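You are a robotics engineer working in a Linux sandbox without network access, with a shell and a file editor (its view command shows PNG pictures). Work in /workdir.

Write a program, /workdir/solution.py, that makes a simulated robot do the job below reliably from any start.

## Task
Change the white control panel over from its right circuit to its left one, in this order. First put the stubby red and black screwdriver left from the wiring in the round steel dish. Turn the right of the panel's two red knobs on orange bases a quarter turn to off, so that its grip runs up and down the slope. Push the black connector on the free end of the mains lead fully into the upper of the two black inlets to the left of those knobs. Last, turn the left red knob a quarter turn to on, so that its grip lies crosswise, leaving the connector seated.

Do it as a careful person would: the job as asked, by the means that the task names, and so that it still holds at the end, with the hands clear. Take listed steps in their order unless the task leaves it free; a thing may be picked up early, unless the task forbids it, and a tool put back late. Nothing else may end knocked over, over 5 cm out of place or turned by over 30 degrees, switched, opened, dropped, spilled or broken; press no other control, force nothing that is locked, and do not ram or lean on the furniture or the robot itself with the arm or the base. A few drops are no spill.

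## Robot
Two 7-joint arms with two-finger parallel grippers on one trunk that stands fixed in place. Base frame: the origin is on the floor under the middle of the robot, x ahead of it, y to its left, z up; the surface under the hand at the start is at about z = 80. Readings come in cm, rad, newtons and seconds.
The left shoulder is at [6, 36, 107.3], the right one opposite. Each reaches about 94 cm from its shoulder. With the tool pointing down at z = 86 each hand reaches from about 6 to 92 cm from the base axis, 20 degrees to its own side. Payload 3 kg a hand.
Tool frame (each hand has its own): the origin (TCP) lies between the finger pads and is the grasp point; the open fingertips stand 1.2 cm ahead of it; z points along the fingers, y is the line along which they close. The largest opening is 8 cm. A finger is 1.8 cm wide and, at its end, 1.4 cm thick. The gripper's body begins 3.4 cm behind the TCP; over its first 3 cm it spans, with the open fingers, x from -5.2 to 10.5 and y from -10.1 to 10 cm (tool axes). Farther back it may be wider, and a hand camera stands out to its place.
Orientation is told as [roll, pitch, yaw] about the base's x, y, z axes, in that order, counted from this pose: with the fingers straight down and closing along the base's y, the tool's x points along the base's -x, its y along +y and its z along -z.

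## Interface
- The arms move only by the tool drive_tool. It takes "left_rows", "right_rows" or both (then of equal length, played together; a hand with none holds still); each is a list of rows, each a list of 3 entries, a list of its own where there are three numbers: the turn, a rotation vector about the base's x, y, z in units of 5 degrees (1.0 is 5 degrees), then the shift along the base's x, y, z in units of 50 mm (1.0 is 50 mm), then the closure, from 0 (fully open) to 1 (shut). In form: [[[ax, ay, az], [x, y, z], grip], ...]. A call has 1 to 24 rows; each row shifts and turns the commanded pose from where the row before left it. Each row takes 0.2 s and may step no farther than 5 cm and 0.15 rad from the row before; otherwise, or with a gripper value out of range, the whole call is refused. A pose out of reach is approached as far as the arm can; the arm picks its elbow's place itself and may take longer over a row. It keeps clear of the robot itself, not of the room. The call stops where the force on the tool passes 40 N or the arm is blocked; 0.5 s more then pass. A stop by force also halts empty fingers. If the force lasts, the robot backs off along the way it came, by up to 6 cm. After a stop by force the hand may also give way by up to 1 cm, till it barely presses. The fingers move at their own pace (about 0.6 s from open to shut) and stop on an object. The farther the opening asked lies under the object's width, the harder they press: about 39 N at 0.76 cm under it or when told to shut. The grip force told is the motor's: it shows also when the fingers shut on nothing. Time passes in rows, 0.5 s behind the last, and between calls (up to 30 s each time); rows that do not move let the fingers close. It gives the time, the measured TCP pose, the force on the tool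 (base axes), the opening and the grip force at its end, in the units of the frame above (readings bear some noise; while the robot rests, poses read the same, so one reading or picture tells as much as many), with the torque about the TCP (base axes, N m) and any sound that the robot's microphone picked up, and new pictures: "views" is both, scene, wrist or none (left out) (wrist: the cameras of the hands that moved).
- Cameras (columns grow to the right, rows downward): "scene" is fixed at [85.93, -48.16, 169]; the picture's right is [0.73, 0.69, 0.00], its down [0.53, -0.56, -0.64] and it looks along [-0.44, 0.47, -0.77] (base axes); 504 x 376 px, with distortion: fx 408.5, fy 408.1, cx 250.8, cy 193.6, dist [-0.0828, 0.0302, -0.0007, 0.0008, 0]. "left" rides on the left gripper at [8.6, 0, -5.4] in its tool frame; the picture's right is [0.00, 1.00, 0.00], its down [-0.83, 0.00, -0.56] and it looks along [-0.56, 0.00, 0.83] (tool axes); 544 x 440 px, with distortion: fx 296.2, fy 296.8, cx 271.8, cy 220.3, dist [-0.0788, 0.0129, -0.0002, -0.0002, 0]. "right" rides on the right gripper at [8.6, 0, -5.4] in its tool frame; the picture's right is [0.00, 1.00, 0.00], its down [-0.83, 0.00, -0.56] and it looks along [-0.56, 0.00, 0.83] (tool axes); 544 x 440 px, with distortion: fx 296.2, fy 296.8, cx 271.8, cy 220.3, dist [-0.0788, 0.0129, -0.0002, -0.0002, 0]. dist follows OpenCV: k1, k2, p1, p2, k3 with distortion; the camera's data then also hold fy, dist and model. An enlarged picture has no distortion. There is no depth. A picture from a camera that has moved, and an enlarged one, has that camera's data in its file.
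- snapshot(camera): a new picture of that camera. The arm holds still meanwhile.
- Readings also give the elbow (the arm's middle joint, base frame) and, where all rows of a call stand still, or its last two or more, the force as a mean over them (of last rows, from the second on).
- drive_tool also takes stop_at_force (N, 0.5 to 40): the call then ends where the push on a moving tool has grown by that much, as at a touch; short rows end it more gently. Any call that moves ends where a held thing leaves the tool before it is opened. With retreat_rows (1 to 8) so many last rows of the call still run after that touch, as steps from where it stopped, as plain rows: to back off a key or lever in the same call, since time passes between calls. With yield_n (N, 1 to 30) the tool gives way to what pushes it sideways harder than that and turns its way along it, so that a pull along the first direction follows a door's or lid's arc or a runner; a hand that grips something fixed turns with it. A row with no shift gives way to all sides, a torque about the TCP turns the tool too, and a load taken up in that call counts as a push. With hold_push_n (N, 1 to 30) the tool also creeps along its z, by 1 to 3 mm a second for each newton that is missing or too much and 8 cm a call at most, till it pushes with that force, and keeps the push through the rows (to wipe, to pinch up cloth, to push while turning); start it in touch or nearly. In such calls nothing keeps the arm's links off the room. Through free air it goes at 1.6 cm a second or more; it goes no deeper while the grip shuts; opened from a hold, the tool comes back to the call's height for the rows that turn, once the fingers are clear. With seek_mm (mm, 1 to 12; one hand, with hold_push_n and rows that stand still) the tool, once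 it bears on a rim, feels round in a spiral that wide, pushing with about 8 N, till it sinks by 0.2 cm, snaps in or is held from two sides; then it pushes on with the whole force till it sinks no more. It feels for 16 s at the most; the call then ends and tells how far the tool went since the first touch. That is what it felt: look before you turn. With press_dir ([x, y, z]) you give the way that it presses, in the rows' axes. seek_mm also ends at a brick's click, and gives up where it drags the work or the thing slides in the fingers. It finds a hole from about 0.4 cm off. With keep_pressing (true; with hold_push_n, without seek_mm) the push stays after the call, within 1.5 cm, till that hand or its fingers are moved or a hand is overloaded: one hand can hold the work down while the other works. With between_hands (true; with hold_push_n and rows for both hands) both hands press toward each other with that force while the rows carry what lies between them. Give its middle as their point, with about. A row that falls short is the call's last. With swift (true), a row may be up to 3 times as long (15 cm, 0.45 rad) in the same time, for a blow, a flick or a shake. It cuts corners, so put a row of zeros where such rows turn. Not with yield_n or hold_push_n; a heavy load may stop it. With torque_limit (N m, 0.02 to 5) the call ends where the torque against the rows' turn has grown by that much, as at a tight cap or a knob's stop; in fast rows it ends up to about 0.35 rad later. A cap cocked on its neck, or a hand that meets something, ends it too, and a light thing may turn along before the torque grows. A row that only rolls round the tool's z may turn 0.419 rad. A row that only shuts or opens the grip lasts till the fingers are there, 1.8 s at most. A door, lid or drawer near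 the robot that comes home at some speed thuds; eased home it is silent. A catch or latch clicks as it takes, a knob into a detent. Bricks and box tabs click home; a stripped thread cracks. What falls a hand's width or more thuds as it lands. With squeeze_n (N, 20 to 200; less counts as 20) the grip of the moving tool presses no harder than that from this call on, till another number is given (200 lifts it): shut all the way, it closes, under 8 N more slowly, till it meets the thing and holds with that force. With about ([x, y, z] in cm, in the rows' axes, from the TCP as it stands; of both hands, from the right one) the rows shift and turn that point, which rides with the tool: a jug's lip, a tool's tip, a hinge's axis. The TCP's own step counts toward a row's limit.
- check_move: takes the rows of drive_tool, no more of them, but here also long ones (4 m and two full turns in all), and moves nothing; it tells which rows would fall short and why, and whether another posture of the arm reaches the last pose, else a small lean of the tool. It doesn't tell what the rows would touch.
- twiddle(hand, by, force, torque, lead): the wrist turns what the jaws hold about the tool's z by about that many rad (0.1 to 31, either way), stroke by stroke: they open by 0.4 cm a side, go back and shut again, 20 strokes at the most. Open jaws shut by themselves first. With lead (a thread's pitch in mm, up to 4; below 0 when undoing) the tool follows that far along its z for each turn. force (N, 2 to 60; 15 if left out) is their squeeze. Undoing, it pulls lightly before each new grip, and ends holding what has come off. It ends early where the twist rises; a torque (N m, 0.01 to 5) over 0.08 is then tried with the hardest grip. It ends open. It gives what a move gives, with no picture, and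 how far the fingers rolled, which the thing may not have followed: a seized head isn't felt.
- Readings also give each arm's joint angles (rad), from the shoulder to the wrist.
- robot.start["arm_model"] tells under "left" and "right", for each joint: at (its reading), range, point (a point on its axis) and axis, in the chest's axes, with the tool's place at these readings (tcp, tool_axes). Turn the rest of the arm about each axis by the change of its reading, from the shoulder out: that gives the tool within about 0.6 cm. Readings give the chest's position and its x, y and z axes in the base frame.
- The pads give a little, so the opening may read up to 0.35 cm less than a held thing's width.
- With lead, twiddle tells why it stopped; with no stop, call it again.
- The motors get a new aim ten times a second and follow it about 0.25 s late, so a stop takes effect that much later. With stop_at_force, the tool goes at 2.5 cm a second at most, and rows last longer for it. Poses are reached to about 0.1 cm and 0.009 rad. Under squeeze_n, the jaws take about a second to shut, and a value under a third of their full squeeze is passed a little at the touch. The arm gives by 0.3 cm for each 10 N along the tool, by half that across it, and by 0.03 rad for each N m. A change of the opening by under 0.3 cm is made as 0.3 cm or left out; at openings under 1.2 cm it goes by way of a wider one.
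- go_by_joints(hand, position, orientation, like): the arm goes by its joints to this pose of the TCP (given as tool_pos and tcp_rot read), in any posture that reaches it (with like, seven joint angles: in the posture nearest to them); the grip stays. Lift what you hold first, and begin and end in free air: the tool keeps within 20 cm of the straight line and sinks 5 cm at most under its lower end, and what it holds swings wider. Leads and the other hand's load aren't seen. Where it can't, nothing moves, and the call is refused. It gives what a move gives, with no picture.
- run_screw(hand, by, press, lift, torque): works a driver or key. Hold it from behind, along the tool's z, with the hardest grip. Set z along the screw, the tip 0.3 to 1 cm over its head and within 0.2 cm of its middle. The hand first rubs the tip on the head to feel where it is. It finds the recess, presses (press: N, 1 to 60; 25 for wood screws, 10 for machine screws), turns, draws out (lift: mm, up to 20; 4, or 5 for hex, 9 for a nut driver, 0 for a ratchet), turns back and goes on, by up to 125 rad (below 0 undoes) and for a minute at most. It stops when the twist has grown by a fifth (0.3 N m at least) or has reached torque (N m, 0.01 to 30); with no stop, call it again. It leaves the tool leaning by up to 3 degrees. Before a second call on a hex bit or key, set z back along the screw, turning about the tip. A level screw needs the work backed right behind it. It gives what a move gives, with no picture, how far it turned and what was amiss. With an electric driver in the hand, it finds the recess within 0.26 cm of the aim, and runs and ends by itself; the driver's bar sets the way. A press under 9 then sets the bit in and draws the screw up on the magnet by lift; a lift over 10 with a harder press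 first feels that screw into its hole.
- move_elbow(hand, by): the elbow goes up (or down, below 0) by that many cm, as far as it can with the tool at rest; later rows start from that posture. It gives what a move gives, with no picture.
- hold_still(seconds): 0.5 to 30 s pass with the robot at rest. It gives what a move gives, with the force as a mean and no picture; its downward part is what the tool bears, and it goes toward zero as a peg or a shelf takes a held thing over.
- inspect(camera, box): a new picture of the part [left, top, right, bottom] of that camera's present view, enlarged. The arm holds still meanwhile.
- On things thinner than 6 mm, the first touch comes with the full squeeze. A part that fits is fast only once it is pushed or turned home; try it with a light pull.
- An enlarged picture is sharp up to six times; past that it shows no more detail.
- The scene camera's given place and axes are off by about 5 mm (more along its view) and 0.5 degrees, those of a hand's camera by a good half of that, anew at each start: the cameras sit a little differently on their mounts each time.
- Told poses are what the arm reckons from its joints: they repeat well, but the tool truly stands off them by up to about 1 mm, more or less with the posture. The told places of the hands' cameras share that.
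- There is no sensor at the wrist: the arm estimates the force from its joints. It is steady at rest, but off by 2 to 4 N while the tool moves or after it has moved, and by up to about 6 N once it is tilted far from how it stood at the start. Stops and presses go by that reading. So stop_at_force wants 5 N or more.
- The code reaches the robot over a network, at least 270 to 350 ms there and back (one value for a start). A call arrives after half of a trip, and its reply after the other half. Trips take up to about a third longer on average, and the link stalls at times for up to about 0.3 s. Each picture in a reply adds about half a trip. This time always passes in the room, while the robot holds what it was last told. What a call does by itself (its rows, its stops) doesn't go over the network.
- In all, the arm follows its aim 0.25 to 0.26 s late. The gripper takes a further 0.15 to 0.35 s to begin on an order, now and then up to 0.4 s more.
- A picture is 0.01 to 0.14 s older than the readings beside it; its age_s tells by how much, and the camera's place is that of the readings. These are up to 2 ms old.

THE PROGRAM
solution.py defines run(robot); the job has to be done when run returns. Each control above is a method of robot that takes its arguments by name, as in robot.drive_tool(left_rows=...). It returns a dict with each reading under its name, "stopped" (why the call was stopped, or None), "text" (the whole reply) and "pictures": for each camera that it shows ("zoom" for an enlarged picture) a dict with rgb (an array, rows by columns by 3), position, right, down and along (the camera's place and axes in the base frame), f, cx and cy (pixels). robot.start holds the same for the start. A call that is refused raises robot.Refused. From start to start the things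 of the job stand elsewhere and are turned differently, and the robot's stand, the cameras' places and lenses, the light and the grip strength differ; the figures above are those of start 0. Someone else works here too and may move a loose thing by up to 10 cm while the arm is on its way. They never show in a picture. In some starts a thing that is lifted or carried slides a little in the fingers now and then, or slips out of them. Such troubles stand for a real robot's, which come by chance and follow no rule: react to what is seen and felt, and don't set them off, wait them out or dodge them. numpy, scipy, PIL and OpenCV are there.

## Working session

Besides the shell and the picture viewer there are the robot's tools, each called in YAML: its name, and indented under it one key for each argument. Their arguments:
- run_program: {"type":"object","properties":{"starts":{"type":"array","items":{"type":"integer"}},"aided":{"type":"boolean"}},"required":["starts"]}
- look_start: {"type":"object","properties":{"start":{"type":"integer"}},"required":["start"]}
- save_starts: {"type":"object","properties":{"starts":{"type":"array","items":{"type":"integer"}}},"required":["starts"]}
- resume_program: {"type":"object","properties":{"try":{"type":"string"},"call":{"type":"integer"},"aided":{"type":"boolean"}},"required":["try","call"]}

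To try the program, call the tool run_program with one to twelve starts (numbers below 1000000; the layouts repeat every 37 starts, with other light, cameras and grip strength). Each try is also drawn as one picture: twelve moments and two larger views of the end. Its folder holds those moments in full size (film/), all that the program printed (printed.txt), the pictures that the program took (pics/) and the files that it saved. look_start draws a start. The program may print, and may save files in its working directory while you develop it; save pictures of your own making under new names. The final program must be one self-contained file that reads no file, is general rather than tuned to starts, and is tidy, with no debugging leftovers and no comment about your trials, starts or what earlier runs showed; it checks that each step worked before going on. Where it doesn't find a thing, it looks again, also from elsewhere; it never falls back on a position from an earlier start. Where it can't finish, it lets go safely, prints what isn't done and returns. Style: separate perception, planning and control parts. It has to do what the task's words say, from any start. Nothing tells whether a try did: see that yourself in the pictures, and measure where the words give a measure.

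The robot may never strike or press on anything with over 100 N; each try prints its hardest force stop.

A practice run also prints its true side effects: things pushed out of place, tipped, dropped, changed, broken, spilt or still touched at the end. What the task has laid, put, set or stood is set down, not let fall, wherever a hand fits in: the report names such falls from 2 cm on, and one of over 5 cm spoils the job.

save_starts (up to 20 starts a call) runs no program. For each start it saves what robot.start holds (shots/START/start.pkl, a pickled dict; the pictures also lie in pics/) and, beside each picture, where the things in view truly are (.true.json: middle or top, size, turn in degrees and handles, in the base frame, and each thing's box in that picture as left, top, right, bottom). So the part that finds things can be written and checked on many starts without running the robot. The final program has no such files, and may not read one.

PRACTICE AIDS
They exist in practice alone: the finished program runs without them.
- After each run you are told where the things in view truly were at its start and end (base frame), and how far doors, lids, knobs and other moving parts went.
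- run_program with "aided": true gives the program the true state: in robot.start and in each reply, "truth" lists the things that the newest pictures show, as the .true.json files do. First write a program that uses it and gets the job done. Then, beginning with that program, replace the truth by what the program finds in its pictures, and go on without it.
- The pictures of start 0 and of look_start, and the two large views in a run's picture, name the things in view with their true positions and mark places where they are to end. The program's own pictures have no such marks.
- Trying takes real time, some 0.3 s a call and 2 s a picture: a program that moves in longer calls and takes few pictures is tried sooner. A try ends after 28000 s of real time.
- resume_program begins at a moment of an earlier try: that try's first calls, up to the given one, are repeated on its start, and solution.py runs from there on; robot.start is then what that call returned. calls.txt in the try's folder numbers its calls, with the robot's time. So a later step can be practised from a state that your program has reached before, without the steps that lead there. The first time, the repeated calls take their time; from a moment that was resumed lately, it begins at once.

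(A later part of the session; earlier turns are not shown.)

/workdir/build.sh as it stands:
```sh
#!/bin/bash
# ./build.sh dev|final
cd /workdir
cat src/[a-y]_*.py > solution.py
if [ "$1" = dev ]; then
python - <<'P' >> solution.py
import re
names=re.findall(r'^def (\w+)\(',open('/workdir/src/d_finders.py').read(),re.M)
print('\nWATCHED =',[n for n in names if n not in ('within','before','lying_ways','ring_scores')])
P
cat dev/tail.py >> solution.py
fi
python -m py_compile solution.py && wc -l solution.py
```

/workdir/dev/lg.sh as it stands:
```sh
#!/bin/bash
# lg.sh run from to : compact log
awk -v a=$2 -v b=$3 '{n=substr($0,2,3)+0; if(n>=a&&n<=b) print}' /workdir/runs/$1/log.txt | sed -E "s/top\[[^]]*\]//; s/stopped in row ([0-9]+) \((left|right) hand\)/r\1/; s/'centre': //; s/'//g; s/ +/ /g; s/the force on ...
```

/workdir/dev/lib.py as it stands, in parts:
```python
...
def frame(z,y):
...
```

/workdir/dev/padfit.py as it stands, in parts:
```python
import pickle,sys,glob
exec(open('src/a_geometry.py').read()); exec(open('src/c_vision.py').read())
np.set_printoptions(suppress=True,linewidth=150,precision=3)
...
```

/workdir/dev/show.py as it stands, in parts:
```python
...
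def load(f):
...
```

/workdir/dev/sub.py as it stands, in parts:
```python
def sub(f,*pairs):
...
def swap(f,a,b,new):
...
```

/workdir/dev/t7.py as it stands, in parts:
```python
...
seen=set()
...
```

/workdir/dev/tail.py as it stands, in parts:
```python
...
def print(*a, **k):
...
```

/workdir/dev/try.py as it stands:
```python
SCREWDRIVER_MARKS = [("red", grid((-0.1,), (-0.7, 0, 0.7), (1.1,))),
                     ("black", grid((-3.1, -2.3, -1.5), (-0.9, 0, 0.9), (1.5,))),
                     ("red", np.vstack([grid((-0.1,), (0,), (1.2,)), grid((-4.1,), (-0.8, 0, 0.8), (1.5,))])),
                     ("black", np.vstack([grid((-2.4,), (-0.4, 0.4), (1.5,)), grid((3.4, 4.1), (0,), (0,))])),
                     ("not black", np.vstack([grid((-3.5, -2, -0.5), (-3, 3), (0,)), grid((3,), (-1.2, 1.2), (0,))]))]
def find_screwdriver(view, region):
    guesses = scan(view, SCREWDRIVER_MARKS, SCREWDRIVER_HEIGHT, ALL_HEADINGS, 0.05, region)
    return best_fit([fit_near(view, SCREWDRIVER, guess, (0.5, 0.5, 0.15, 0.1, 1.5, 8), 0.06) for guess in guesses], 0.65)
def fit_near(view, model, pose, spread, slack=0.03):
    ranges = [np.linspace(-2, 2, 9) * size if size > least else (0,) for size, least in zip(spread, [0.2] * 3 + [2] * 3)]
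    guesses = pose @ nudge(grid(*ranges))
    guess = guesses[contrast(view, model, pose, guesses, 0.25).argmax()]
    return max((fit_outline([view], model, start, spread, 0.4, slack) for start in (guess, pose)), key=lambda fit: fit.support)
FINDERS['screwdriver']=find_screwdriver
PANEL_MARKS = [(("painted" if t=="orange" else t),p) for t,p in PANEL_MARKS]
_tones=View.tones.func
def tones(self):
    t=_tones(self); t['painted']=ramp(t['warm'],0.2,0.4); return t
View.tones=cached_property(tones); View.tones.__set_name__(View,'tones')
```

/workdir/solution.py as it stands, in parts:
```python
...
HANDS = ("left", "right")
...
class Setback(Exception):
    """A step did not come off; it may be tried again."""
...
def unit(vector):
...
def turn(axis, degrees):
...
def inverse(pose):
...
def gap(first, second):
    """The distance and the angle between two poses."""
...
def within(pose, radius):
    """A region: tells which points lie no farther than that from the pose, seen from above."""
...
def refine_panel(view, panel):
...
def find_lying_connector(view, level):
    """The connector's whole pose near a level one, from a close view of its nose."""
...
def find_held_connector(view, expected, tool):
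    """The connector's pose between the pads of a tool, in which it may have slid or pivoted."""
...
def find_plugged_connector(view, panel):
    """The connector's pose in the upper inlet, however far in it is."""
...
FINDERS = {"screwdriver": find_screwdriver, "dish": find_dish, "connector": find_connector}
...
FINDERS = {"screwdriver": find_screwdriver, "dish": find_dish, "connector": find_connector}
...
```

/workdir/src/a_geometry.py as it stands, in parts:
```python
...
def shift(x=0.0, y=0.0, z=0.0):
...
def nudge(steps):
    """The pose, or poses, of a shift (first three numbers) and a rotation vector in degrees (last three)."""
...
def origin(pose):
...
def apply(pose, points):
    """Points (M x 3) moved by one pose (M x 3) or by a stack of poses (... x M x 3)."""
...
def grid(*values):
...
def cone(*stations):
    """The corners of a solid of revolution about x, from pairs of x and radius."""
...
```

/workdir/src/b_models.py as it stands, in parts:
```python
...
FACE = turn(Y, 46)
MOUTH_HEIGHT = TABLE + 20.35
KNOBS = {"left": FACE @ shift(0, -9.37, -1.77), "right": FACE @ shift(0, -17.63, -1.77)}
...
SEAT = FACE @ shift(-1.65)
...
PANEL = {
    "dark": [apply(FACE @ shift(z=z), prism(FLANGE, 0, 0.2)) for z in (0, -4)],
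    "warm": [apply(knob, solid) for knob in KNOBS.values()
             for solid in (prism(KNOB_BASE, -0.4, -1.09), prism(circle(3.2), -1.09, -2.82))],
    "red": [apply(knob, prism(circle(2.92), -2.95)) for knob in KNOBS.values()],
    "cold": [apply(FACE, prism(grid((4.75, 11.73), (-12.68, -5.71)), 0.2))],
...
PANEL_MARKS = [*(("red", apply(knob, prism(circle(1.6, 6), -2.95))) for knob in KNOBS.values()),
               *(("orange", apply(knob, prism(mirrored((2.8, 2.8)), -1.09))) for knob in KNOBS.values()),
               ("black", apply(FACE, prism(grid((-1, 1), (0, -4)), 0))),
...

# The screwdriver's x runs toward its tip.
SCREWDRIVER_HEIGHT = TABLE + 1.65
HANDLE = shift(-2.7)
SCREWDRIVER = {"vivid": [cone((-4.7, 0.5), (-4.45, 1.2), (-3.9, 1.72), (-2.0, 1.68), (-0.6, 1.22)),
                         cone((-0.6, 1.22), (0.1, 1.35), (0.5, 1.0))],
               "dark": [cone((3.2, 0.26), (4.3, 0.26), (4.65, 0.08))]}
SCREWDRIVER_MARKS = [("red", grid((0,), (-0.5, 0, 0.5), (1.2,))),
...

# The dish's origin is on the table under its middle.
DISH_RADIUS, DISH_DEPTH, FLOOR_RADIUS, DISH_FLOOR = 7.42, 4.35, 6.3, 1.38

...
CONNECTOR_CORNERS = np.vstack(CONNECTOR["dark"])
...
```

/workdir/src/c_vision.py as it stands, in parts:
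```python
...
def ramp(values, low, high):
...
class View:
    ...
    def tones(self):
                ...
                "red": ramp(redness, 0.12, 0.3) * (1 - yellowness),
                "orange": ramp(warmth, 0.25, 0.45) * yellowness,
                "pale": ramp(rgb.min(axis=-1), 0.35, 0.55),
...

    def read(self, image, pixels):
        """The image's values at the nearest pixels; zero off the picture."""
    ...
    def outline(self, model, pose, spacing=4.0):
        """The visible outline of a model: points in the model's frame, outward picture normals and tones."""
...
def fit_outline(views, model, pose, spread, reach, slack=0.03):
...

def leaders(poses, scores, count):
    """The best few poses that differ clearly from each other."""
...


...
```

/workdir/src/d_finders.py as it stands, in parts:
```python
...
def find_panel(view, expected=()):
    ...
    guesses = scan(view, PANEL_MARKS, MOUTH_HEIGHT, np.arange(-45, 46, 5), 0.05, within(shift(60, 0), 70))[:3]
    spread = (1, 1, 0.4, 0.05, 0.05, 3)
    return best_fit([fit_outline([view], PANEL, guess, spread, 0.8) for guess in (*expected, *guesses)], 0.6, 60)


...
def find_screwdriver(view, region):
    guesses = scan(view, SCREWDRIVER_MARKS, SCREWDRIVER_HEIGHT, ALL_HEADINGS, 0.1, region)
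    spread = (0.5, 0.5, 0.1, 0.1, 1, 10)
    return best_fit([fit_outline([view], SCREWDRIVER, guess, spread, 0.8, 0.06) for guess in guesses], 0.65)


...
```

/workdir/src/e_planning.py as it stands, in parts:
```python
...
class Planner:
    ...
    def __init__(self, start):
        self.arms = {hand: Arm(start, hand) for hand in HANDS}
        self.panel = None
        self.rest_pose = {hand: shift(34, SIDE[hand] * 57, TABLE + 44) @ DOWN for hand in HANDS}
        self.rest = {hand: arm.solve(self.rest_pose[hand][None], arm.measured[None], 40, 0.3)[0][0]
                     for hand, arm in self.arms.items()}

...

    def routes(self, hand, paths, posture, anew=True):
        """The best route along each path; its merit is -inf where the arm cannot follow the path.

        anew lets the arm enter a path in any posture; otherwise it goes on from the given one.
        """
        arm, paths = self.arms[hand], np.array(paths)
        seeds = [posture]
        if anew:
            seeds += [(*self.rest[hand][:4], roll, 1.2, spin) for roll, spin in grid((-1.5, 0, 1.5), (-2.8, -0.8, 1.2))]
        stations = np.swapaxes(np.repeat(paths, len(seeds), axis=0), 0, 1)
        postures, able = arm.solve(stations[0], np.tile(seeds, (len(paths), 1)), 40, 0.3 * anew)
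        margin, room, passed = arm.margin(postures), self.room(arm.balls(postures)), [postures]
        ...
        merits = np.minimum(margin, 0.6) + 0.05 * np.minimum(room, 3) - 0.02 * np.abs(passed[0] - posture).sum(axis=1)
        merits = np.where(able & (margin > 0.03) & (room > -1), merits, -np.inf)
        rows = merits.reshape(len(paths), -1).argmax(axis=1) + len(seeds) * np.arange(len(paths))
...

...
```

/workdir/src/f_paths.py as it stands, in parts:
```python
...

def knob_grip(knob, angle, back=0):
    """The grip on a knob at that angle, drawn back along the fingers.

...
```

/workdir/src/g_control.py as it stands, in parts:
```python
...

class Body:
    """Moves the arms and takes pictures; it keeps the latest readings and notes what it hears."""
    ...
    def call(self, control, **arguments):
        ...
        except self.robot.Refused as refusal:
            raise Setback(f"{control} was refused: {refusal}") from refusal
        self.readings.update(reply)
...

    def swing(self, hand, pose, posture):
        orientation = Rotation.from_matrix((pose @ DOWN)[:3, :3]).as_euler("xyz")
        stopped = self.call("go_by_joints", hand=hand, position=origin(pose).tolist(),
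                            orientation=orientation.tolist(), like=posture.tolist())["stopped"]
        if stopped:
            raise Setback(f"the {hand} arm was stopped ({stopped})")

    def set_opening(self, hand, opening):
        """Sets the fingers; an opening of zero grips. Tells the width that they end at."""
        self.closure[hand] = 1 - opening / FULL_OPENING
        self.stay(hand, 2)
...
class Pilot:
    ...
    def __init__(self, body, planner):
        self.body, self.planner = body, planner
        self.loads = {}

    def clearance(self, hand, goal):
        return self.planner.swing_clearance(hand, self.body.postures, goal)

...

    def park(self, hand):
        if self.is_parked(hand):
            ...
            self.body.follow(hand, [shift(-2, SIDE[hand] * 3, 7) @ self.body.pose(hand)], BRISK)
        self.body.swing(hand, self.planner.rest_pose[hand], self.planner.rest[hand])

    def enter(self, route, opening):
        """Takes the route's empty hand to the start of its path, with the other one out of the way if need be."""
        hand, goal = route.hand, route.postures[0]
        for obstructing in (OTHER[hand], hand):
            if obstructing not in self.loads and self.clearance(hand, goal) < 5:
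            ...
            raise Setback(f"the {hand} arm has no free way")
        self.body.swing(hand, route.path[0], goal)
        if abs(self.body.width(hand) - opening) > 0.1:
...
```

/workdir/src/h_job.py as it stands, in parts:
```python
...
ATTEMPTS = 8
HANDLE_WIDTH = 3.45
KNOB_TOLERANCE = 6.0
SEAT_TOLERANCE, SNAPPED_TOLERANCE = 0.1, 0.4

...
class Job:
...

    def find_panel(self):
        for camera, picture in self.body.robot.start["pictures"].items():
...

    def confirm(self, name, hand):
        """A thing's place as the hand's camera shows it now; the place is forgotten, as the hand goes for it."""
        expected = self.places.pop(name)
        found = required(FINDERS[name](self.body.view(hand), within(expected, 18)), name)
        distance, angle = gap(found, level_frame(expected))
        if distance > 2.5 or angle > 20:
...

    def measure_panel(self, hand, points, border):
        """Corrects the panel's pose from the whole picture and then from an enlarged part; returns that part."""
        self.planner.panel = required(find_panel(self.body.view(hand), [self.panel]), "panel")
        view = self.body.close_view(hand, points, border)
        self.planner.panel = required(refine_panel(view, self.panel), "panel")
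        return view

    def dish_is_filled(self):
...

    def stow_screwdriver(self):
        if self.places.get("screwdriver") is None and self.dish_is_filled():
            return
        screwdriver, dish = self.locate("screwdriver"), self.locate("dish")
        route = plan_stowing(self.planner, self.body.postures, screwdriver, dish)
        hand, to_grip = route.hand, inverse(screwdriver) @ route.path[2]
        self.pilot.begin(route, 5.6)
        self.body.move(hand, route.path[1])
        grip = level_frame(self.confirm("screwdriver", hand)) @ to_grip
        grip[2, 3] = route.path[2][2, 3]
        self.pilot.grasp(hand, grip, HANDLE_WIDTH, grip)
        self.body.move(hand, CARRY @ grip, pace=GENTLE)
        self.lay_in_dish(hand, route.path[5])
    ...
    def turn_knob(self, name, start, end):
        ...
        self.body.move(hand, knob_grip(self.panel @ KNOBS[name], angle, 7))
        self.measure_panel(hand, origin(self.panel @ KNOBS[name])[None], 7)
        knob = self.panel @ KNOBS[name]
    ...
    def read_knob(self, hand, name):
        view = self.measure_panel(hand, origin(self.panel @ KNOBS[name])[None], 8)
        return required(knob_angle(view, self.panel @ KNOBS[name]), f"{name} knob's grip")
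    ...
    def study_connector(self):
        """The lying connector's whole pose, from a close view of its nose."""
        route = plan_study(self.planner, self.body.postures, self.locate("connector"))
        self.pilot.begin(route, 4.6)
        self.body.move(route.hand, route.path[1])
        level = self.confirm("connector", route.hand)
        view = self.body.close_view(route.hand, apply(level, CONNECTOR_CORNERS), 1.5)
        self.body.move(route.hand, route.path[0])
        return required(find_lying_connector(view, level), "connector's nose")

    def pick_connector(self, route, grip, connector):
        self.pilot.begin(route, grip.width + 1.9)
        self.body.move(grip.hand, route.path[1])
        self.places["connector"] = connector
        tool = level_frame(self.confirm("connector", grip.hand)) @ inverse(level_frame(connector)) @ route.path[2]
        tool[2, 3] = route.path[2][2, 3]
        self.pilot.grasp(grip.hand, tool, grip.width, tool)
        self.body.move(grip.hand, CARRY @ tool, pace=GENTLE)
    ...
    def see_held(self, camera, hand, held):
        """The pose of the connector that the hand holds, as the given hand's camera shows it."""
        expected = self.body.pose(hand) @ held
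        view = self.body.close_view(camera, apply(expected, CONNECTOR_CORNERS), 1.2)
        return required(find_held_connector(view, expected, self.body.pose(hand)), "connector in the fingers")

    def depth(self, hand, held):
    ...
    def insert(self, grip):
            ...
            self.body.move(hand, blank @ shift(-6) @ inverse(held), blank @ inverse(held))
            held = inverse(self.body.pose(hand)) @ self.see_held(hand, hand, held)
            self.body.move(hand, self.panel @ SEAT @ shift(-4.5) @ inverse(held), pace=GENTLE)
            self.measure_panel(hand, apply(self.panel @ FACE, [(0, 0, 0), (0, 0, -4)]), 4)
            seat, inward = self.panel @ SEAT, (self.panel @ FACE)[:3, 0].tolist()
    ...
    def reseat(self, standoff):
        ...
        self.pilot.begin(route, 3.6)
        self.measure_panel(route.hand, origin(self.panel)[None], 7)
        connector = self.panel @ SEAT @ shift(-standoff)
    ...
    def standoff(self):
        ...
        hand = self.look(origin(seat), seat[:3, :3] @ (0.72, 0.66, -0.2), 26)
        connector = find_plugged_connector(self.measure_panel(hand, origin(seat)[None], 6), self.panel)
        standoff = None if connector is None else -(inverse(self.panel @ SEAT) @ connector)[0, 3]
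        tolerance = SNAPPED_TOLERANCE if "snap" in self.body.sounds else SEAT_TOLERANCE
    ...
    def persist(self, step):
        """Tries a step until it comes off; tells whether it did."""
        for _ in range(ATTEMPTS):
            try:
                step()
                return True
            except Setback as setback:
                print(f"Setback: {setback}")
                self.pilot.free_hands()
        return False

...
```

View /workdir/viz/m.png

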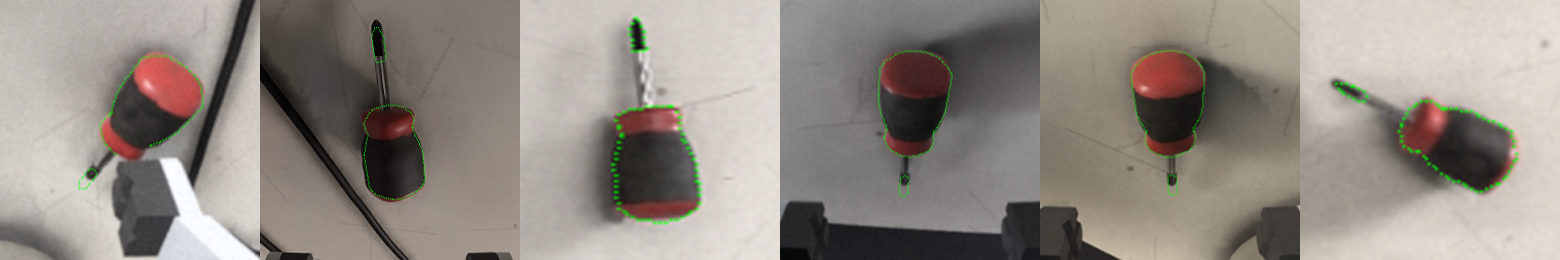

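```bash
cd /workdir && rm dev/try.py && python - <<'P'
import sys; sys.path.insert(0,'dev')
from sub import *
swap('b_models.py','SCREWDRIVER_MARKS =',"\n# The dish's origin",'''SCREWDRIVER_MARKS = [("red", grid((-0.1,), (-0.7, 0, 0.7), (1.1,))),
                     ("black", grid((-3.1, -2.3, -1.5), (-0.9, 0, 0.9), (1.5,))),
                     ("red", np.vstack([grid((-0.1,), (0,), (1.2,)), grid((-4.1,), (-0.8, 0, 0.8), (1.5,))])),
                     ("black", np.vstack([grid((-2.4,), (-0.4, 0.4), (1.5,)), grid((3.4, 4.1), (0,), (-0.3,))])),
                     ("not black", np.vstack([grid((-3.5, -2, -0.5), (-3, 3), (0,)), grid((3,), (-1.2, 1.2), (0,))]))]
''')
sub('b_models.py','("orange", apply(knob','("red or orange", apply(knob',
 '"dark": [cone((3.2, 0.26), (4.3, 0.26), (4.65, 0.08))]}','"dark": [cone((3.2, 0.26), (4.3, 0.26), (4.65, 0.08)) - 0.4 * Z]}',
 "# The screwdriver's x runs toward its tip.","# The screwdriver's x runs toward its tip, which hangs a little as it lies.")
sub('c_vision.py','"orange": ramp(warmth, 0.25, 0.45) * yellowness,','"red or orange": ramp(warmth, 0.2, 0.4),')
swap('c_vision.py','def fit_near','def leaders','''def fit_near(view, model, pose, spread, slack=0.03):
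    """Fits a model that may be off by twice the spread: first roughly, over a grid, then by its outline."""
    coarse = np.asarray(spread) > (0.2, 0.2, 0.2, 2, 2, 2)
    guesses = pose @ nudge(grid(*(np.linspace(-2, 2, 9) if wide else (0,) for wide in coarse)) * spread)
    guess = guesses[contrast(view, model, pose, guesses, 0.25).argmax()]
    return max((fit_outline([view], model, start, spread, 0.4, slack) for start in (guess, pose)),
               key=lambda fit: fit.support)


''')
sub('d_finders.py','''ALL_HEADINGS, 0.1, region)
    spread = (0.5, 0.5, 0.1, 0.1, 1, 10)
    return best_fit([fit_outline([view], SCREWDRIVER, guess, spread, 0.8, 0.06) for guess in guesses], 0.65)''',
'''ALL_HEADINGS, 0.05, region)
    spread = (0.5, 0.5, 0.15, 0.1, 2, 8)
    return best_fit([fit_near(view, SCREWDRIVER, guess, spread, 0.1) for guess in guesses], 0.7)''',
'''    spread = (1, 1, 0.4, 0.05, 0.05, 3)
    return best_fit([fit_outline([view], PANEL, guess, spread, 0.8) for guess in (*expected, *guesses)], 0.6, 60)''',
'''    for pose in expected:
        near = pose @ nudge(grid(*[np.arange(-4, 4.1, 0.25)] * 2, (0,), (0,), (0,), (0,)))
        guesses += [pose, near[contrast(view, PANEL, pose, near, 0.25).argmax()]]
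    spread = (1, 1, 0.4, 0.05, 0.05, 3)
    return best_fit([fit_outline([view], PANEL, guess, spread, 0.8) for guess in guesses], 0.6, 60)''')
P
python dev/reg.py screwdriver | cut -c1-170
cat > dev/t18.py <<'P'
exec(open('/workdir/dev/show.py').read().split("if __name__")[0])
from multiprocessing import Pool
scan=lambda *a:[]
def job(f):
    d=load(f); v=d['view']; n=int(f.split('/')[-1][1:4]); t=d['truth'].get('upper power inlet')
    if t is None: return None
    rng=np.random.default_rng(n); c=np.array(t[1]['centre']); t0=time.time()
    e=shift(c[0]-0.73,c[1],MOUTH_HEIGHT)@nudge([*rng.uniform(-3,3,2),rng.normal()*.2,0,0,rng.normal()*.7])
    out=find_panel(v,[e])
    return np.linalg.norm(origin(v.camera)-c), np.inf if out is None else np.linalg.norm(origin(out@FACE@shift(1.05))-c), LOG[-1][0], time.time()-t0
with Pool(2) as p: R=np.array([r for r in p.map(job,sorted(glob.glob('runs/019*/v*_find_panel.pkl')+glob.glob('runs/023*/v*_find_panel.pkl'))) if r])
for lo,hi in ((0,20),(20,30),(30,50)):
    r=R[(R[:,0]>lo)&(R[:,0]<=hi)]; print(lo,hi,len(r),'missed',np.isinf(r[:,1]).sum(),'wrong',((r[:,1]>0.6)&np.isfinite(r[:,1])).sum(),'sup',np.percentile(r[:,2],[0,10,50]),'t',r[:,3].max())
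P
python dev/t18.py
```

```text
WRONG 019_start16/v009 d21 [-0.41 -0.15 -0.02] -10 [0.92, 0.91] {'centre': [57.3, -16.8, 81.7], 'yaw': -107.0, 'tilt': 43}
MISS 019_start16/v030 d35 None None [0.68, 0.66] {'centre': [47.6, -32.9, 83.1], 'yaw': -113.0, 'tilt': 42}
WRONG 019_start30/v020 d45 [-0.2  -0.46  0.27] 9 [0.97, 0.74] {'centre': [34.4, -12.7, 81.4], 'yaw': 175.0, 'tilt': 100}
93 views 90 good; err/dh/sup/time pct 5,50,95,100
 [[0.02 0.12 0.36 0.66]
 [0.13 0.97 5.65 7.08]
 [0.84 0.96 1.   1.  ]
 [0.48 0.53 0.69 0.8 ]]
0 20 17 missed 0 wrong 0 sup [0.81 0.81 0.84] t 0.29471755027770996
20 30 69 missed 0 wrong 0 sup [0.79 0.84 0.89] t 0.5809996128082275
30 50 76 missed 0 wrong 0 sup [0.65 0.73 0.81] t 0.39275693893432617
```

```bash
cd /workdir && cp -r src src_bak2 && python - <<'P'
import sys; sys.path.insert(0,'dev')
from sub import *
# planner: distrust
sub('e_planning.py',
'''        self.panel = None
        self.rest_pose''','''        self.panel = None
        self.failed = []
        self.rest_pose''',
'''        merits = np.where(able''','''        for failed in self.failed:
            merits -= 0.2 * (failed.hand == hand) * (np.abs(passed[0] - failed.postures[0]).max(axis=1) < 0.3)
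        merits = np.where(able''',
'''    def routes(self, hand, paths, posture, anew=True):
        """The best route along each path; its merit is -inf where the arm cannot follow the path.

        anew lets the arm enter a path in any posture; otherwise it goes on from the given one.
        """
        arm, paths = self.arms[hand], np.array(paths)
        seeds = [posture]
        if anew:
            seeds += [(*self.rest[hand][:4], roll, 1.2, spin) for roll, spin in grid((-1.5, 0, 1.5), (-2.8, -0.8, 1.2))]
''','''    def routes(self, hand, paths, posture):
        """The best route along each path for the arm that is now in that posture.

        The merit is -inf where the arm cannot follow the path, and lower for routes like those that have failed.
        """
        arm, paths = self.arms[hand], np.array(paths)
        wrists = grid((-1.5, 0, 1.5), (1.2,), (-2.8, -0.8, 1.2))
        seeds = [posture, *((*self.rest[hand][:4], *wrist) for wrist in wrists)]
''','40, 0.3 * anew)','40, 0.3)')
sub('g_control.py',
'''        self.loads = {}

''','''        self.loads = {}
        self.route = None

''',
'''    def park(self, hand):''','''    def swing(self, hand, pose, posture):
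        """Goes by the joints; a way that the robot refuses as a whole is taken in three parts."""
        try:
            self.body.swing(hand, pose, posture)
        except Refusal:
            stations = np.linspace(self.body.postures[hand], posture, 4)[1:]
            for tool, station in zip([*self.planner.arms[hand].chain(stations)[0][:-1], pose], stations):
                self.body.swing(hand, tool, station)

    def park(self, hand):''',
'        self.body.swing(hand, self.planner.rest_pose','        self.swing(hand, self.planner.rest_pose',
'        self.body.swing(hand, route.path[0], goal)','        self.swing(hand, route.path[0], goal)',
'''        hand, goal = route.hand, route.postures[0]
''','''        self.route, hand, goal = route, route.hand, route.postures[0]
''',
'raise Setback(f"{control} was refused','raise Refusal(f"{control} was refused',
'''class Body:''','''class Refusal(Setback):
    """The robot did not accept a call."""


class Body:''')
sub('f_paths.py',
'''def knob_grip(''','''def is_crowded(screwdriver, dish):
    """Whether the dish stands where a finger would come down beside the screwdriver's handle."""
    fingers = apply(screwdriver @ HANDLE, grid((-1.1, 0, 1.1), (-4.6, -2.8, 2.8, 4.6), (0,)))
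    return within(dish, DISH_RADIUS + 0.3)(fingers).any()


def plan_drawing(planner, postures, screwdriver, dish):
    """The route on which shut fingers press on the handle and draw it along its axis, clear of the dish."""
    onward = np.sign((survey_spots(planner.panel)[2] - origin(screwdriver)) @ screwdriver[:3, 0])
    way = next(way for way in onward * np.arange(1, 30) if not is_crowded(screwdriver @ shift(way), dish))
    aside = -0.6 * np.sign((inverse(screwdriver) @ dish)[1, 3])
    paths = []
    for flip in (0, 180):
        start, end = (screwdriver @ HANDLE @ shift(x, aside, 2.8) @ turn(Z, flip) @ from_above((0, 0, 0))
                      for x in (0, way + 2 * onward))
        paths.append(picking_path(start)[:3] + [end, CARRY @ end])
    return best_route([route for hand in HANDS for route in planner.routes(hand, paths, postures[hand])],
                      "draw the screwdriver clear of the dish")


def knob_grip(''')
sub('h_job.py','HANDLE_WIDTH = 3.45\n','',
'''KNOB_TOLERANCE = 6.0
''','''PEEKS = shift(0, [0, 3, -3], -5)
KNOB_TOLERANCE = 6.0
''',
'''    def find_panel(self):''','''    def peer(self, hand, find):
        """What find makes of the hand's view; while that is None, the hand tries from farther back and aside."""
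        start, found = self.body.pose(hand), find()
        for peek in PEEKS:
            if found is None:
                self.body.move(hand, start @ peek, pace=GENTLE)
                found = find()
        return found

    def find_panel(self):''',
'''        found = required(FINDERS[name](self.body.view(hand), within(expected, 18)), name)
''','''        found = required(self.peer(hand, lambda: FINDERS[name](self.body.view(hand), within(expected, 18))), name)
''',
'''    def measure_panel(self, hand, points, border):
        """Corrects the panel's pose from the whole picture and then from an enlarged part; returns that part."""
        self.planner.panel = required(find_panel(self.body.view(hand), [self.panel]), "panel")
        view = self.body.close_view(hand, points, border)
        self.planner.panel = required(refine_panel(view, self.panel), "panel")
        return view
''','''    def see_panel(self, hand, part, border):
        """Corrects the panel's pose from the whole picture and then from an enlarged view around a part of it.

        The part is given by points in the panel's frame. Returns that view, or None where the panel is not seen.
        """
        rough = find_panel(self.body.view(hand), [self.panel])
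        if rough is None:
            return None
        view = self.body.close_view(hand, apply(rough, part), border)
        fine = refine_panel(view, rough)
        self.planner.panel = rough if fine is None else fine
        return None if fine is None else view

    def measure_panel(self, hand, part, border):
        return required(self.peer(hand, lambda: self.see_panel(hand, part, border)), "panel")
''',
'''        if self.places.get("screwdriver") is None and self.dish_is_filled():
            return
        screwdriver, dish = self.locate("screwdriver"), self.locate("dish")
''','''        seen = self.places.get("screwdriver")
        if (seen is None or gap(seen, self.locate("dish"))[0] < DISH_RADIUS) and self.dish_is_filled():
            return
        if is_crowded(self.locate("screwdriver"), self.locate("dish")):
            self.draw_clear(self.locate("screwdriver"), self.locate("dish"))
        screwdriver, dish = self.locate("screwdriver"), self.locate("dish")
''',
'''        hand, to_grip = route.hand, inverse(screwdriver) @ route.path[2]
        self.pilot.begin(route, 5.6)
        self.body.move(hand, route.path[1])
        grip = level_frame(self.confirm("screwdriver", hand)) @ to_grip
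        grip[2, 3] = route.path[2][2, 3]
        self.pilot.grasp(hand, grip, HANDLE_WIDTH, grip)
''','''        hand, grip = route.hand, self.approach("screwdriver", screwdriver, route, 5.6)
        self.pilot.grasp(hand, grip, HANDLE_WIDTH, grip)
''',
'''    def stow_screwdriver(self):''','''    def draw_clear(self, screwdriver, dish):
        """Draws the screwdriver away from the dish's wall, so that a finger finds room on either side of it."""
        route = plan_drawing(self.planner, self.body.postures, screwdriver, dish)
        hand, top = route.hand, self.approach("screwdriver", screwdriver, route, 5.6)
        self.body.set_opening(hand, 0)
        self.body.move(hand, shift(z=2.5) @ top)
        self.body.feel(hand, shift(z=-1) @ top, 6)
        way = origin(route.path[3]) - origin(route.path[2])
        self.body.follow(hand, [shift(*way) @ self.body.pose(hand)], GENTLE, hold_push_n=8)
        self.body.move(hand, CARRY @ self.body.pose(hand))

    def stow_screwdriver(self):''',
'''    def see_panel(''','''    def approach(self, name, place, route, opening):
        """Takes a hand to a close look at a lying thing; returns the route's grip, corrected to what is seen."""
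        self.pilot.begin(route, opening)
        self.body.move(route.hand, route.path[1])
        correction = level_frame(self.confirm(name, place, route.hand)) @ inverse(level_frame(place))
        correction[2, 3] = 0
        return correction @ route.path[2]

    def see_panel(''',
'''    def confirm(self, name, hand):
        """A thing's place as the hand's camera shows it now; the place is forgotten, as the hand goes for it."""
        expected = self.places.pop(name)
''','''    def confirm(self, name, expected, hand):
        """A thing's place as the hand's camera shows it now; the place is forgotten, as the hand goes for it."""
        self.places[name] = None
''',
'''        route = plan_study(self.planner, self.body.postures, self.locate("connector"))
        self.pilot.begin(route, 4.6)
        self.body.move(route.hand, route.path[1])
        level = self.confirm("connector", route.hand)
        view = self.body.close_view(route.hand, apply(level, CONNECTOR_CORNERS), 1.5)
        self.body.move(route.hand, route.path[0])
        return required(find_lying_connector(view, level), "connector's nose")
''','''        place = self.locate("connector")
        route = plan_study(self.planner, self.body.postures, level_frame(place))
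        self.pilot.begin(route, 4.6)
        self.body.move(route.hand, route.path[1])
        level = level_frame(self.confirm("connector", place, route.hand))
        corners = apply(level, CONNECTOR_CORNERS)
        found = self.peer(route.hand, lambda: find_lying_connector(self.body.close_view(route.hand, corners, 1.5), level))
        self.body.move(route.hand, route.path[0])
        return required(found, "connector's nose")
''',
'''        self.pilot.begin(route, grip.width + 1.9)
        self.body.move(grip.hand, route.path[1])
        self.places["connector"] = connector
        tool = level_frame(self.confirm("connector", grip.hand)) @ inverse(level_frame(connector)) @ route.path[2]
        tool[2, 3] = route.path[2][2, 3]
''','''        tool = self.approach("connector", connector, route, grip.width + 1.9)
''',
'''        expected = self.body.pose(hand) @ held
        view = self.body.close_view(camera, apply(expected, CONNECTOR_CORNERS), 1.2)
        return required(find_held_connector(view, expected, self.body.pose(hand)), "connector in the fingers")
''','''        def find():
            tool = self.body.pose(hand)
            view = self.body.close_view(camera, apply(tool @ held, CONNECTOR_CORNERS), 1.2)
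            return find_held_connector(view, tool @ held, tool)
        return required(self.peer(camera, find), "connector in the fingers")
''',
'''            held = inverse(self.body.pose(hand)) @ self.see_held(hand, hand, held)
''','''            connector = self.see_held(hand, hand, held)
            held = inverse(self.body.pose(hand)) @ connector
''',
'self.measure_panel(hand, origin(self.panel @ KNOBS[name])[None], 7)','self.measure_panel(hand, [origin(KNOBS[name])], 7)',
'self.measure_panel(hand, origin(self.panel @ KNOBS[name])[None], 8)','self.measure_panel(hand, [origin(KNOBS[name])], 8)',
'apply(self.panel @ FACE, [(0, 0, 0), (0, 0, -4)]), 4)','apply(FACE, [(0, 0, 0), (0, 0, -4)]), 4)',
'self.measure_panel(route.hand, origin(self.panel)[None], 7)','self.measure_panel(route.hand, [origin(SEAT)], 7)',
'''        connector = find_plugged_connector(self.measure_panel(hand, origin(seat)[None], 6), self.panel)
''','''        connector = self.peer(
            hand, lambda: find_plugged_connector(self.measure_panel(hand, [origin(SEAT)], 6), self.panel))
''',
'''                print(f"Setback: {setback}")
''','''                print(f"Setback: {setback}")
                self.planner.failed += filter(None, [self.pilot.route])
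''',
'''        for _ in range(ATTEMPTS):
            try:''','''        for _ in range(ATTEMPTS):
            self.pilot.route = None
            try:''')
sub('b_models.py','HANDLE = shift(-2.7)\n','HANDLE, HANDLE_WIDTH = shift(-2.7), 3.35\n')
P
grep -n "anew" src/*.py dev/t7.py; ./build.sh dev
cat >> solution.py <<'P'

# ---- scenario: lay the screwdriver against the dish first
_stow = Job.stow_screwdriver
_DONE = []
def _scenario(self):
    if not _DONE:
        _DONE.append(1)
        s, d = self.locate("screwdriver"), self.locate("dish")
        route = plan_stowing(self.planner, self.body.postures, s, d)
        hand, grip = route.hand, self.approach("screwdriver", s, route, 5.6)
        self.pilot.grasp(hand, grip, HANDLE_WIDTH, grip)
        self.body.move(hand, CARRY @ grip)
        side = grip[:3, 1] * (1, 1, 0)
        side = unit(side * np.sign(side @ (origin(s) - origin(d))))
        goal = grip.copy(); goal[:2, 3] = (origin(d) + 12.3 * side)[:2]
        self.body.move(hand, CARRY @ goal); self.pilot.lower(hand, goal)
        self.body.set_opening(hand, 4.2); self.body.move(hand, CARRY @ goal)
        self.body.set_opening(hand, 0)
        far = shift(*4.5 * side, ) @ goal
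        self.body.move(hand, CARRY @ far, far)
        self.body.follow(hand, [shift(*-5.2 * side) @ far], CREEP)
        self.body.move(hand, far, CARRY @ far)
        self.pilot.free_hands()
        print("scenario set")
    _stow(self)
    print("stowed"); self.pilot.free_hands(); raise SystemExit
Job.stow_screwdriver = _scenario
_run2 = run
def run(robot):
    try: _run2(robot)
    except SystemExit: pass
P
```

```text
1553 solution.py
```

run_program:
  starts: [43,48,52]
  aided: true

```text
start 43: the program ran to its end; ended at 115 s after 50 calls; force stops 0; side effects: none; picture: runs/024_start43/film.png
truly, at the start (base frame, cm): stubby screwdriver middle [45.3, -2.0, 81.6], turned -127.0 degrees; steel parts dish middle [42.9, -16.5, 82.1], turned 96.0 degrees; right isolator knob middle [79.1, -17.6, 100.6], turned to 90.0 degrees (shut 0.0, open 90.0); mains lead connector middle [52.8, 29.4, 81.0], turned 0.0 degrees; upper power inlet middle [82.4, 0.1, 99.6], turned -90.0 degrees; left isolator knob middle [79.0, -9.3, 100.6], turned to 0.0 degrees (shut 0.0, open 90.0); first selector knob middle [85.0, 8.6, 105.3], turned to 0.0 degrees (shut 0.0, open 45.0); first breaker switch middle [90.2, 9.4, 109.5], turned to -0.0 degrees (shut 0.0, open 76.0); second breaker switch middle [90.2, 7.6, 109.5], turned to -0.0 degrees (shut 0.0, open 76.0); second selector knob middle [85.0, 1.9, 105.3], turned to 0.0 degrees (shut 0.0, open 45.0); fourth breaker switch middle [90.2, 4.0, 109.5], turned to -0.0 degrees (shut 0.0, open 76.0); fifth breaker switch middle [90.2, 2.2, 109.5], turned to -0.0 degrees (shut 0.0, open 76.0); sixth breaker switch middle [90.2, 0.4, 109.5], turned to -0.0 degrees (shut 0.0, open 76.0); seventh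 breaker switch middle [90.2, -1.4, 109.5], turned to -0.0 degrees (shut 0.0, open 76.0); third selector knob middle [85.0, -4.8, 105.3], turned to 0.0 degrees (shut 0.0, open 45.0); fifth selector knob middle [85.0, -18.2, 105.3], turned to 0.0 degrees (shut 0.0, open 45.0)
truly, at the end (base frame, cm): stubby screwdriver middle [43.0, -16.6, 83.0], turned 169.0 degrees; steel parts dish middle [42.9, -16.5, 82.1], turned 96.0 degrees; right isolator knob middle [79.1, -17.6, 100.6], turned to 90.0 degrees (shut 0.0, open 90.0); mains lead connector middle [52.8, 29.4, 81.0], turned 0.0 degrees; upper power inlet middle [82.4, 0.1, 99.6], turned -90.0 degrees; left isolator knob middle [79.0, -9.3, 100.6], turned to 0.0 degrees (shut 0.0, open 90.0)
truly, parts that move: right isolator knob turns from 0 (shut) to 90 (open) degrees: 90 at the start, 90 to 90 on the way, 90 at the end; left isolator knob turns from 0 (shut) to 90 (open) degrees: 0 at the start, 0 to 0 on the way, 0 at the end; first selector knob turns from 0 (shut) to 45 (open) degrees: 0 at the start, 0 to 0 on the way, 0 at the end; first breaker switch turns from 0 (shut) to 76 (open) degrees: -0 at the start, -0 to -0 on the way, -0 at the end; second breaker switch turns from 0 (shut) to 76 (open) degrees: -0 at the start, -0 to -0 on the way, -0 at the end; second selector knob turns from 0 (shut) to 45 (open) degrees: 0 at the start, 0 to 0 on the way, 0 at the end; fourth breaker switch turns from 0 (shut) to 76 (open) degrees: -0 at the start, -0 to -0 on the way, -0 at the end; fifth breaker switch turns from 0 (shut) to 76 (open) degrees: -0 at the start, -0 to -0 on the way, -0 at the end
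scenario set
stowed

start 48: the program ran to its end; ended at 90 s after 42 calls; force stops 0; side effects: none; picture: runs/024_start48/film.png
truly, at the start (base frame, cm): stubby screwdriver middle [46.8, 5.9, 81.6], turned 59.0 degrees; steel parts dish middle [32.6, -18.5, 82.1], turned 60.0 degrees; right isolator knob middle [79.1, -22.6, 100.6], turned to 90.0 degrees (shut 0.0, open 90.0); mains lead connector middle [52.8, 24.4, 81.0], turned 0.0 degrees; upper power inlet middle [82.4, -4.9, 99.6], turned -90.0 degrees; left isolator knob middle [79.0, -14.3, 100.6], turned to 0.0 degrees (shut 0.0, open 90.0); first selector knob middle [85.0, 3.6, 105.3], turned to 0.0 degrees (shut 0.0, open 45.0); first breaker switch middle [90.2, 4.4, 109.5], turned to -0.0 degrees (shut 0.0, open 76.0); second breaker switch middle [90.2, 2.6, 109.5], turned to -0.0 degrees (shut 0.0, open 76.0); third breaker switch middle [90.2, 0.8, 109.5], turned to -0.0 degrees (shut 0.0, open 76.0); second selector knob middle [85.0, -3.1, 105.3], turned to 0.0 degrees (shut 0.0, open 45.0); fourth breaker switch middle [90.2, -1.0, 109.5], turned to -0.0 degrees (shut 0.0, open 76.0); fifth breaker switch middle [90.2, -2.8, 109.5], turned to -0.0 degrees (shut 0.0, open 76.0); sixth breaker switch middle [90.2, -4.6, 109.5], turned to -0.0 degrees (shut 0.0, open 76.0); seventh breaker switch middle [90.2, -6.4, 109.5], turned to -0.0 degrees (shut 0.0, open 76.0); third selector knob middle [85.0, -9.8, 105.3], turned to 0.0 degrees (shut 0.0, open 45.0)
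truly, at the end (base frame, cm): stubby screwdriver middle [32.8, -18.7, 82.8], turned 30.0 degrees; steel parts dish middle [32.6, -18.5, 82.1], turned 60.0 degrees; right isolator knob middle [79.1, -22.6, 100.6], turned to 90.0 degrees (shut 0.0, open 90.0); mains lead connector middle [52.8, 24.4, 81.0], turned 0.0 degrees; upper power inlet middle [82.4, -4.9, 99.6], turned -90.0 degrees; left isolator knob middle [79.0, -14.3, 100.6], turned to 0.0 degrees (shut 0.0, open 90.0)
truly, parts that move: right isolator knob turns from 0 (shut) to 90 (open) degrees: 90 at the start, 90 to 90 on the way, 90 at the end; left isolator knob turns from 0 (shut) to 90 (open) degrees: 0 at the start, 0 to 0 on the way, 0 at the end; first selector knob turns from 0 (shut) to 45 (open) degrees: 0 at the start, 0 to 0 on the way, 0 at the end; first breaker switch turns from 0 (shut) to 76 (open) degrees: -0 at the start, -0 to -0 on the way, -0 at the end; second breaker switch turns from 0 (shut) to 76 (open) degrees: -0 at the start, -0 to -0 on the way, -0 at the end; third breaker switch turns from 0 (shut) to 76 (open) degrees: -0 at the start, -0 to -0 on the way, -0 at the end; second selector knob turns from 0 (shut) to 45 (open) degrees: 0 at the start, 0 to 0 on the way, 0 at the end; fourth breaker switch turns from 0 (shut) to 76 (open) degrees: -0 at the start, -0 to -0 on the way, -0 at the end
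Setback: what the left hand held slipped out
stowed

start 52: the program ran to its end; ended at 339 s after 203 calls; force stops 0; side effects: stubby screwdriver was dropped, not set down; stubby screwdriver was let fall 73 cm into its place; picture: runs/024_start52/film.png
truly, at the start (base frame, cm): stubby screwdriver middle [38.2, 16.5, 81.6], turned -118.0 degrees; steel parts dish middle [32.9, -7.1, 82.1], turned -14.0 degrees; right isolator knob middle [79.1, -12.6, 100.6], turned to 90.0 degrees (shut 0.0, open 90.0); mains lead connector middle [52.8, 34.4, 81.0], turned 0.0 degrees; upper power inlet middle [82.4, 5.1, 99.6], turned -90.0 degrees; left isolator knob middle [79.0, -4.3, 100.6], turned to 0.0 degrees (shut 0.0, open 90.0); fifth selector knob middle [85.0, -13.2, 105.3], turned to 0.0 degrees (shut 0.0, open 45.0); fourth selector knob middle [85.0, -6.5, 105.3], turned to 0.0 degrees (shut 0.0, open 45.0); steel armature plate middle [73.6, -5.1, 92.0], turned -90.0 degrees
truly, at the end (base frame, cm): stubby screwdriver middle [20.0, -3.2, 6.2], turned -119.0 degrees; steel parts dish middle [32.9, -7.1, 82.1], turned -14.0 degrees; right isolator knob middle [79.1, -12.6, 100.6], turned to 90.0 degrees (shut 0.0, open 90.0); mains lead connector middle [52.8, 34.4, 81.0], turned 0.0 degrees; upper power inlet middle [82.4, 5.1, 99.6], turned -90.0 degrees; left isolator knob middle [79.0, -4.3, 100.6], turned to 0.0 degrees (shut 0.0, open 90.0)
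truly, parts that move: right isolator knob turns from 0 (shut) to 90 (open) degrees: 90 at the start, 90 to 90 on the way, 90 at the end; left isolator knob turns from 0 (shut) to 90 (open) degrees: 0 at the start, 0 to 0 on the way, 0 at the end; fifth selector knob turns from 0 (shut) to 45 (open) degrees: 0 at the start, 0 to 0 on the way, 0 at the end; fourth selector knob turns from 0 (shut) to 45 (open) degrees: 0 at the start, 0 to 0 on the way, 0 at the end; bench socket knob turns from -45 (shut) to 45 (open) degrees: 45 at the start, 45 to 45 on the way, 45 at the end; second selector knob turns from 0 (shut) to 45 (open) degrees: 0 at the start, 0 to 0 on the way, 0 at the end; third selector knob turns from 0 (shut) to 45 (open) degrees: 0 at the start, 0 to 0 on the way, 0 at the end; first selector knob turns from 0 (shut) to 45 (open) degrees: 0 at the start, 0 to 0 on the way, 0 at the end
scenario set
Setback: the screwdriver was not seen
Setback: the screwdriver was not seen
Setback: the screwdriver was not seen
Setback: the screwdriver was not seen
Setback: the screwdriver was not seen
Setback: the screwdriver was not seen
Setback: the screwdriver was not seen
Setback: the screwdriver was not seen
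Not done: put the screwdriver in the dish; turn the right knob off; plug the connector into the upper inlet; turn the left knob on
calls 203 clock 339.3 real 411
```

```bash
cd /workdir && dev/lg.sh 024_start43 22 46 150 | grep -v "go_by\|find_conn"; python dev/show.py 3 $(ls runs/024_start43/v*_find_screwdriver.pkl | tail -5 | head -3)
```

```text
[ 22 48.6] _scenario drive l [29.35 -6.21 87.88] F [ 0.3 -0.1 1.3] T0.24 w 0.0 
[ 23 50.2] _scenario drive l [29.35 -6.22 87.88] F [ 0.2 -0.2 1.5] T0.25 w 0.0 
[ 24 51.7] _scenario drive l [29.35 -6.22 87.88] F [ 0. -0.2 1.3] T0.26 w 1.5 
[ 25 53.6] _scenario drive l [29.33 -6.21 93.91] F [-0.2 -1.4 0.4] T0.25 w 1.5 
[ 26 55.9] >>> scenario set
[ 28 59.2] find_screwdriver [ 32.1 -12.25 81.65] h168.6 p-0.1 [[(0.82, 40), (0.8, 40)]] {[31.9, -12.2, 81.6], yaw: 169.0, tilt: 0} err [ 0.2 -0.05 0.0
[ 28 59.2] find_dish [ 43.02 -16.53 80. ] h0.0 p-0.0 [] {[42.9, -16.5, 82.1], yaw: 96.0, tilt: 0} err [ 0.12 -0.03 -2.1 ]
[ 28 59.2] screwdriver_is_in False [] {[31.9, -12.2, 81.6], yaw: 169.0, tilt: 0}
[ 31 72.6] approach drive l [ 34.72 -12.8 101.9 ] F [ 0.6 -1.7 1.7] T0.33 w 5.59 
[ 32 74.7] approach drive l [ 34.8 -12.8 89.87] F [0.1 0. 1.6] T0.21 w 5.59 
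[ 33 74.7] find_screwdriver [ 31.82 -12.17 81.72] h168.3 p0.6 [[(0.95, 95), (0.95, 95)]] {[31.9, -12.2, 81.6], yaw: 169.0, tilt: 0} err [-0.08 0.03 0.
[ 34 77.3] stow_screwdriver drive l [ 34.44 -12.7 85.92] F [-0.1 0.2 2.6] T0.26 w 5.59 
[ 35 81.0] stow_screwdriver drive l stop_at_force=9 [ 34.51 -12.71 81.84] F [ 0.5 -1.4 1.7] T0.28 w 5.59 
[ 36 83.2] stow_screwdriver drive l [ 34.51 -12.7 81.83] F [ 0.6 -1.9 1.6] T0.36 w 3.47 
[ 37 85.5] stow_screwdriver drive l [ 34.44 -12.67 87.95] F [ 0.3 -1.2 0.4] T0.14 w 3.47 
[ 38 87.4] lay_in_dish drive l [ 45.73 -17.07 87.94] F [-0.3 -0.9 1. ] T0.20 w 3.47 
[ 39 88.5] lay_in_dish drive l [ 45.69 -17.05 87.91] F [ 0. -0.9 0.5] T0.20 w 3.47 
[ 40 88.5] find_dish [ 42.94 -16.51 80. ] h0.0 p-0.0 [] {[42.9, -16.5, 82.1], yaw: 96.0, tilt: 0} err [ 0.04 -0.01 -2.1 ]
[ 41 91.1] lay_in_dish drive l [ 45.55 -17.05 86.73] F [ 0.5 -0.3 1.1] T0.24 w 3.47 
[ 42 95.0] lay_in_dish drive l stop_at_force=8 [ 45.57 -17.08 83.22] F [ 0.3 -0.3 1.2] T0.18 w 3.47 STOP r14: the force on the tool changed by as muc 
[ 43 96.6] lay_in_dish drive l [ 45.56 -17.07 83.22] F [0.1 0. 1.1] T0.18 w 4.99 
[ 44 99.5] lay_in_dish drive l [ 45.62 -17.07 97.23] F [-0.5 -1.6 0.8] T0.31 w 4.99 
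```

View /workdir/viz/m.png

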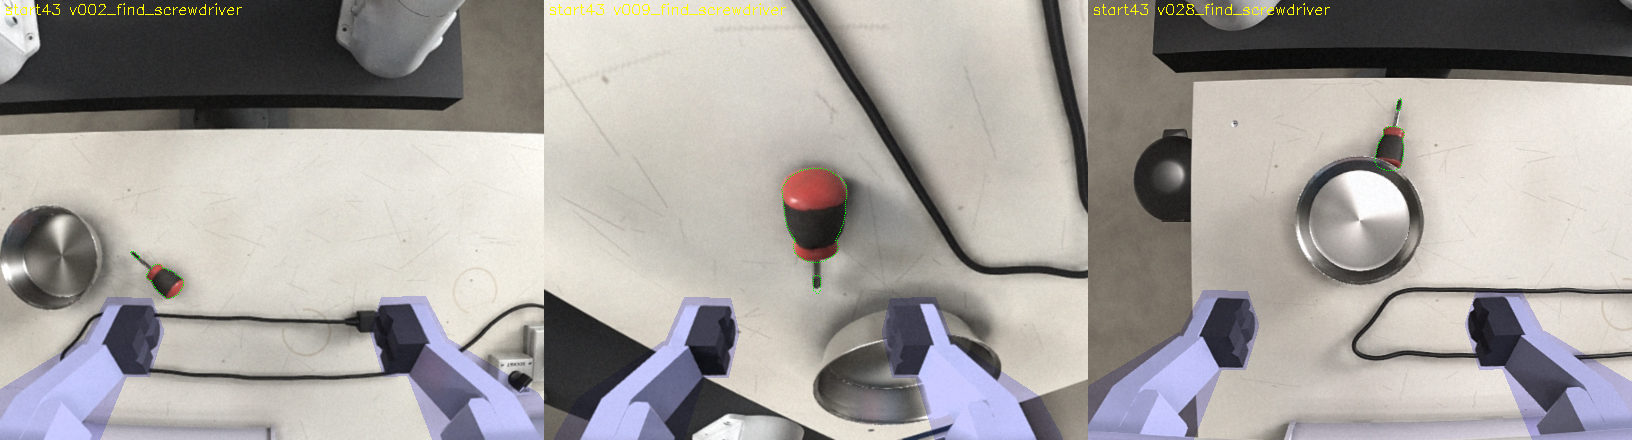

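```bash
cd /workdir && cat > dev/scen1.py <<'P'

# ---- scenario: lay the screwdriver against the dish first
_stow = Job.stow_screwdriver
_DONE = []
def _scenario(self):
    if not _DONE:
        _DONE.append(1)
        s, d = self.locate("screwdriver"), self.locate("dish")
        route = plan_stowing(self.planner, self.body.postures, s, d)
        hand, grip = route.hand, self.approach("screwdriver", s, route, 5.6)
        self.pilot.grasp(hand, grip, HANDLE_WIDTH, grip)
        self.body.move(hand, CARRY @ grip)
        side = unit(grip[:3, 1] * (1, 1, 0))
        side = side * np.sign(side[0])
        goal = grip.copy(); goal[:2, 3] = (origin(d) + 11.1 * side)[:2]
        self.body.move(hand, CARRY @ goal); self.pilot.lower(hand, goal)
        self.body.set_opening(hand, 4.0); self.body.move(hand, CARRY @ goal, pace=GENTLE)
        self.body.set_opening(hand, 0)
        far = shift(*(4.5 * side + 0.5 * s[:3, 0])) @ goal
        self.body.move(hand, CARRY @ far, far)
        self.body.follow(hand, [shift(*-3.3 * side) @ far], CREEP)
        self.body.move(hand, far, CARRY @ far)
        self.pilot.free_hands()
        print("scenario set")
    _stow(self)
    print("stowed"); self.pilot.free_hands(); raise SystemExit
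Job.stow_screwdriver = _scenario
_run2 = run
def run(robot):
    try: _run2(robot)
    except SystemExit: pass
P
./build.sh dev; cat dev/scen1.py >> solution.py
```

```text
1553 solution.py
```

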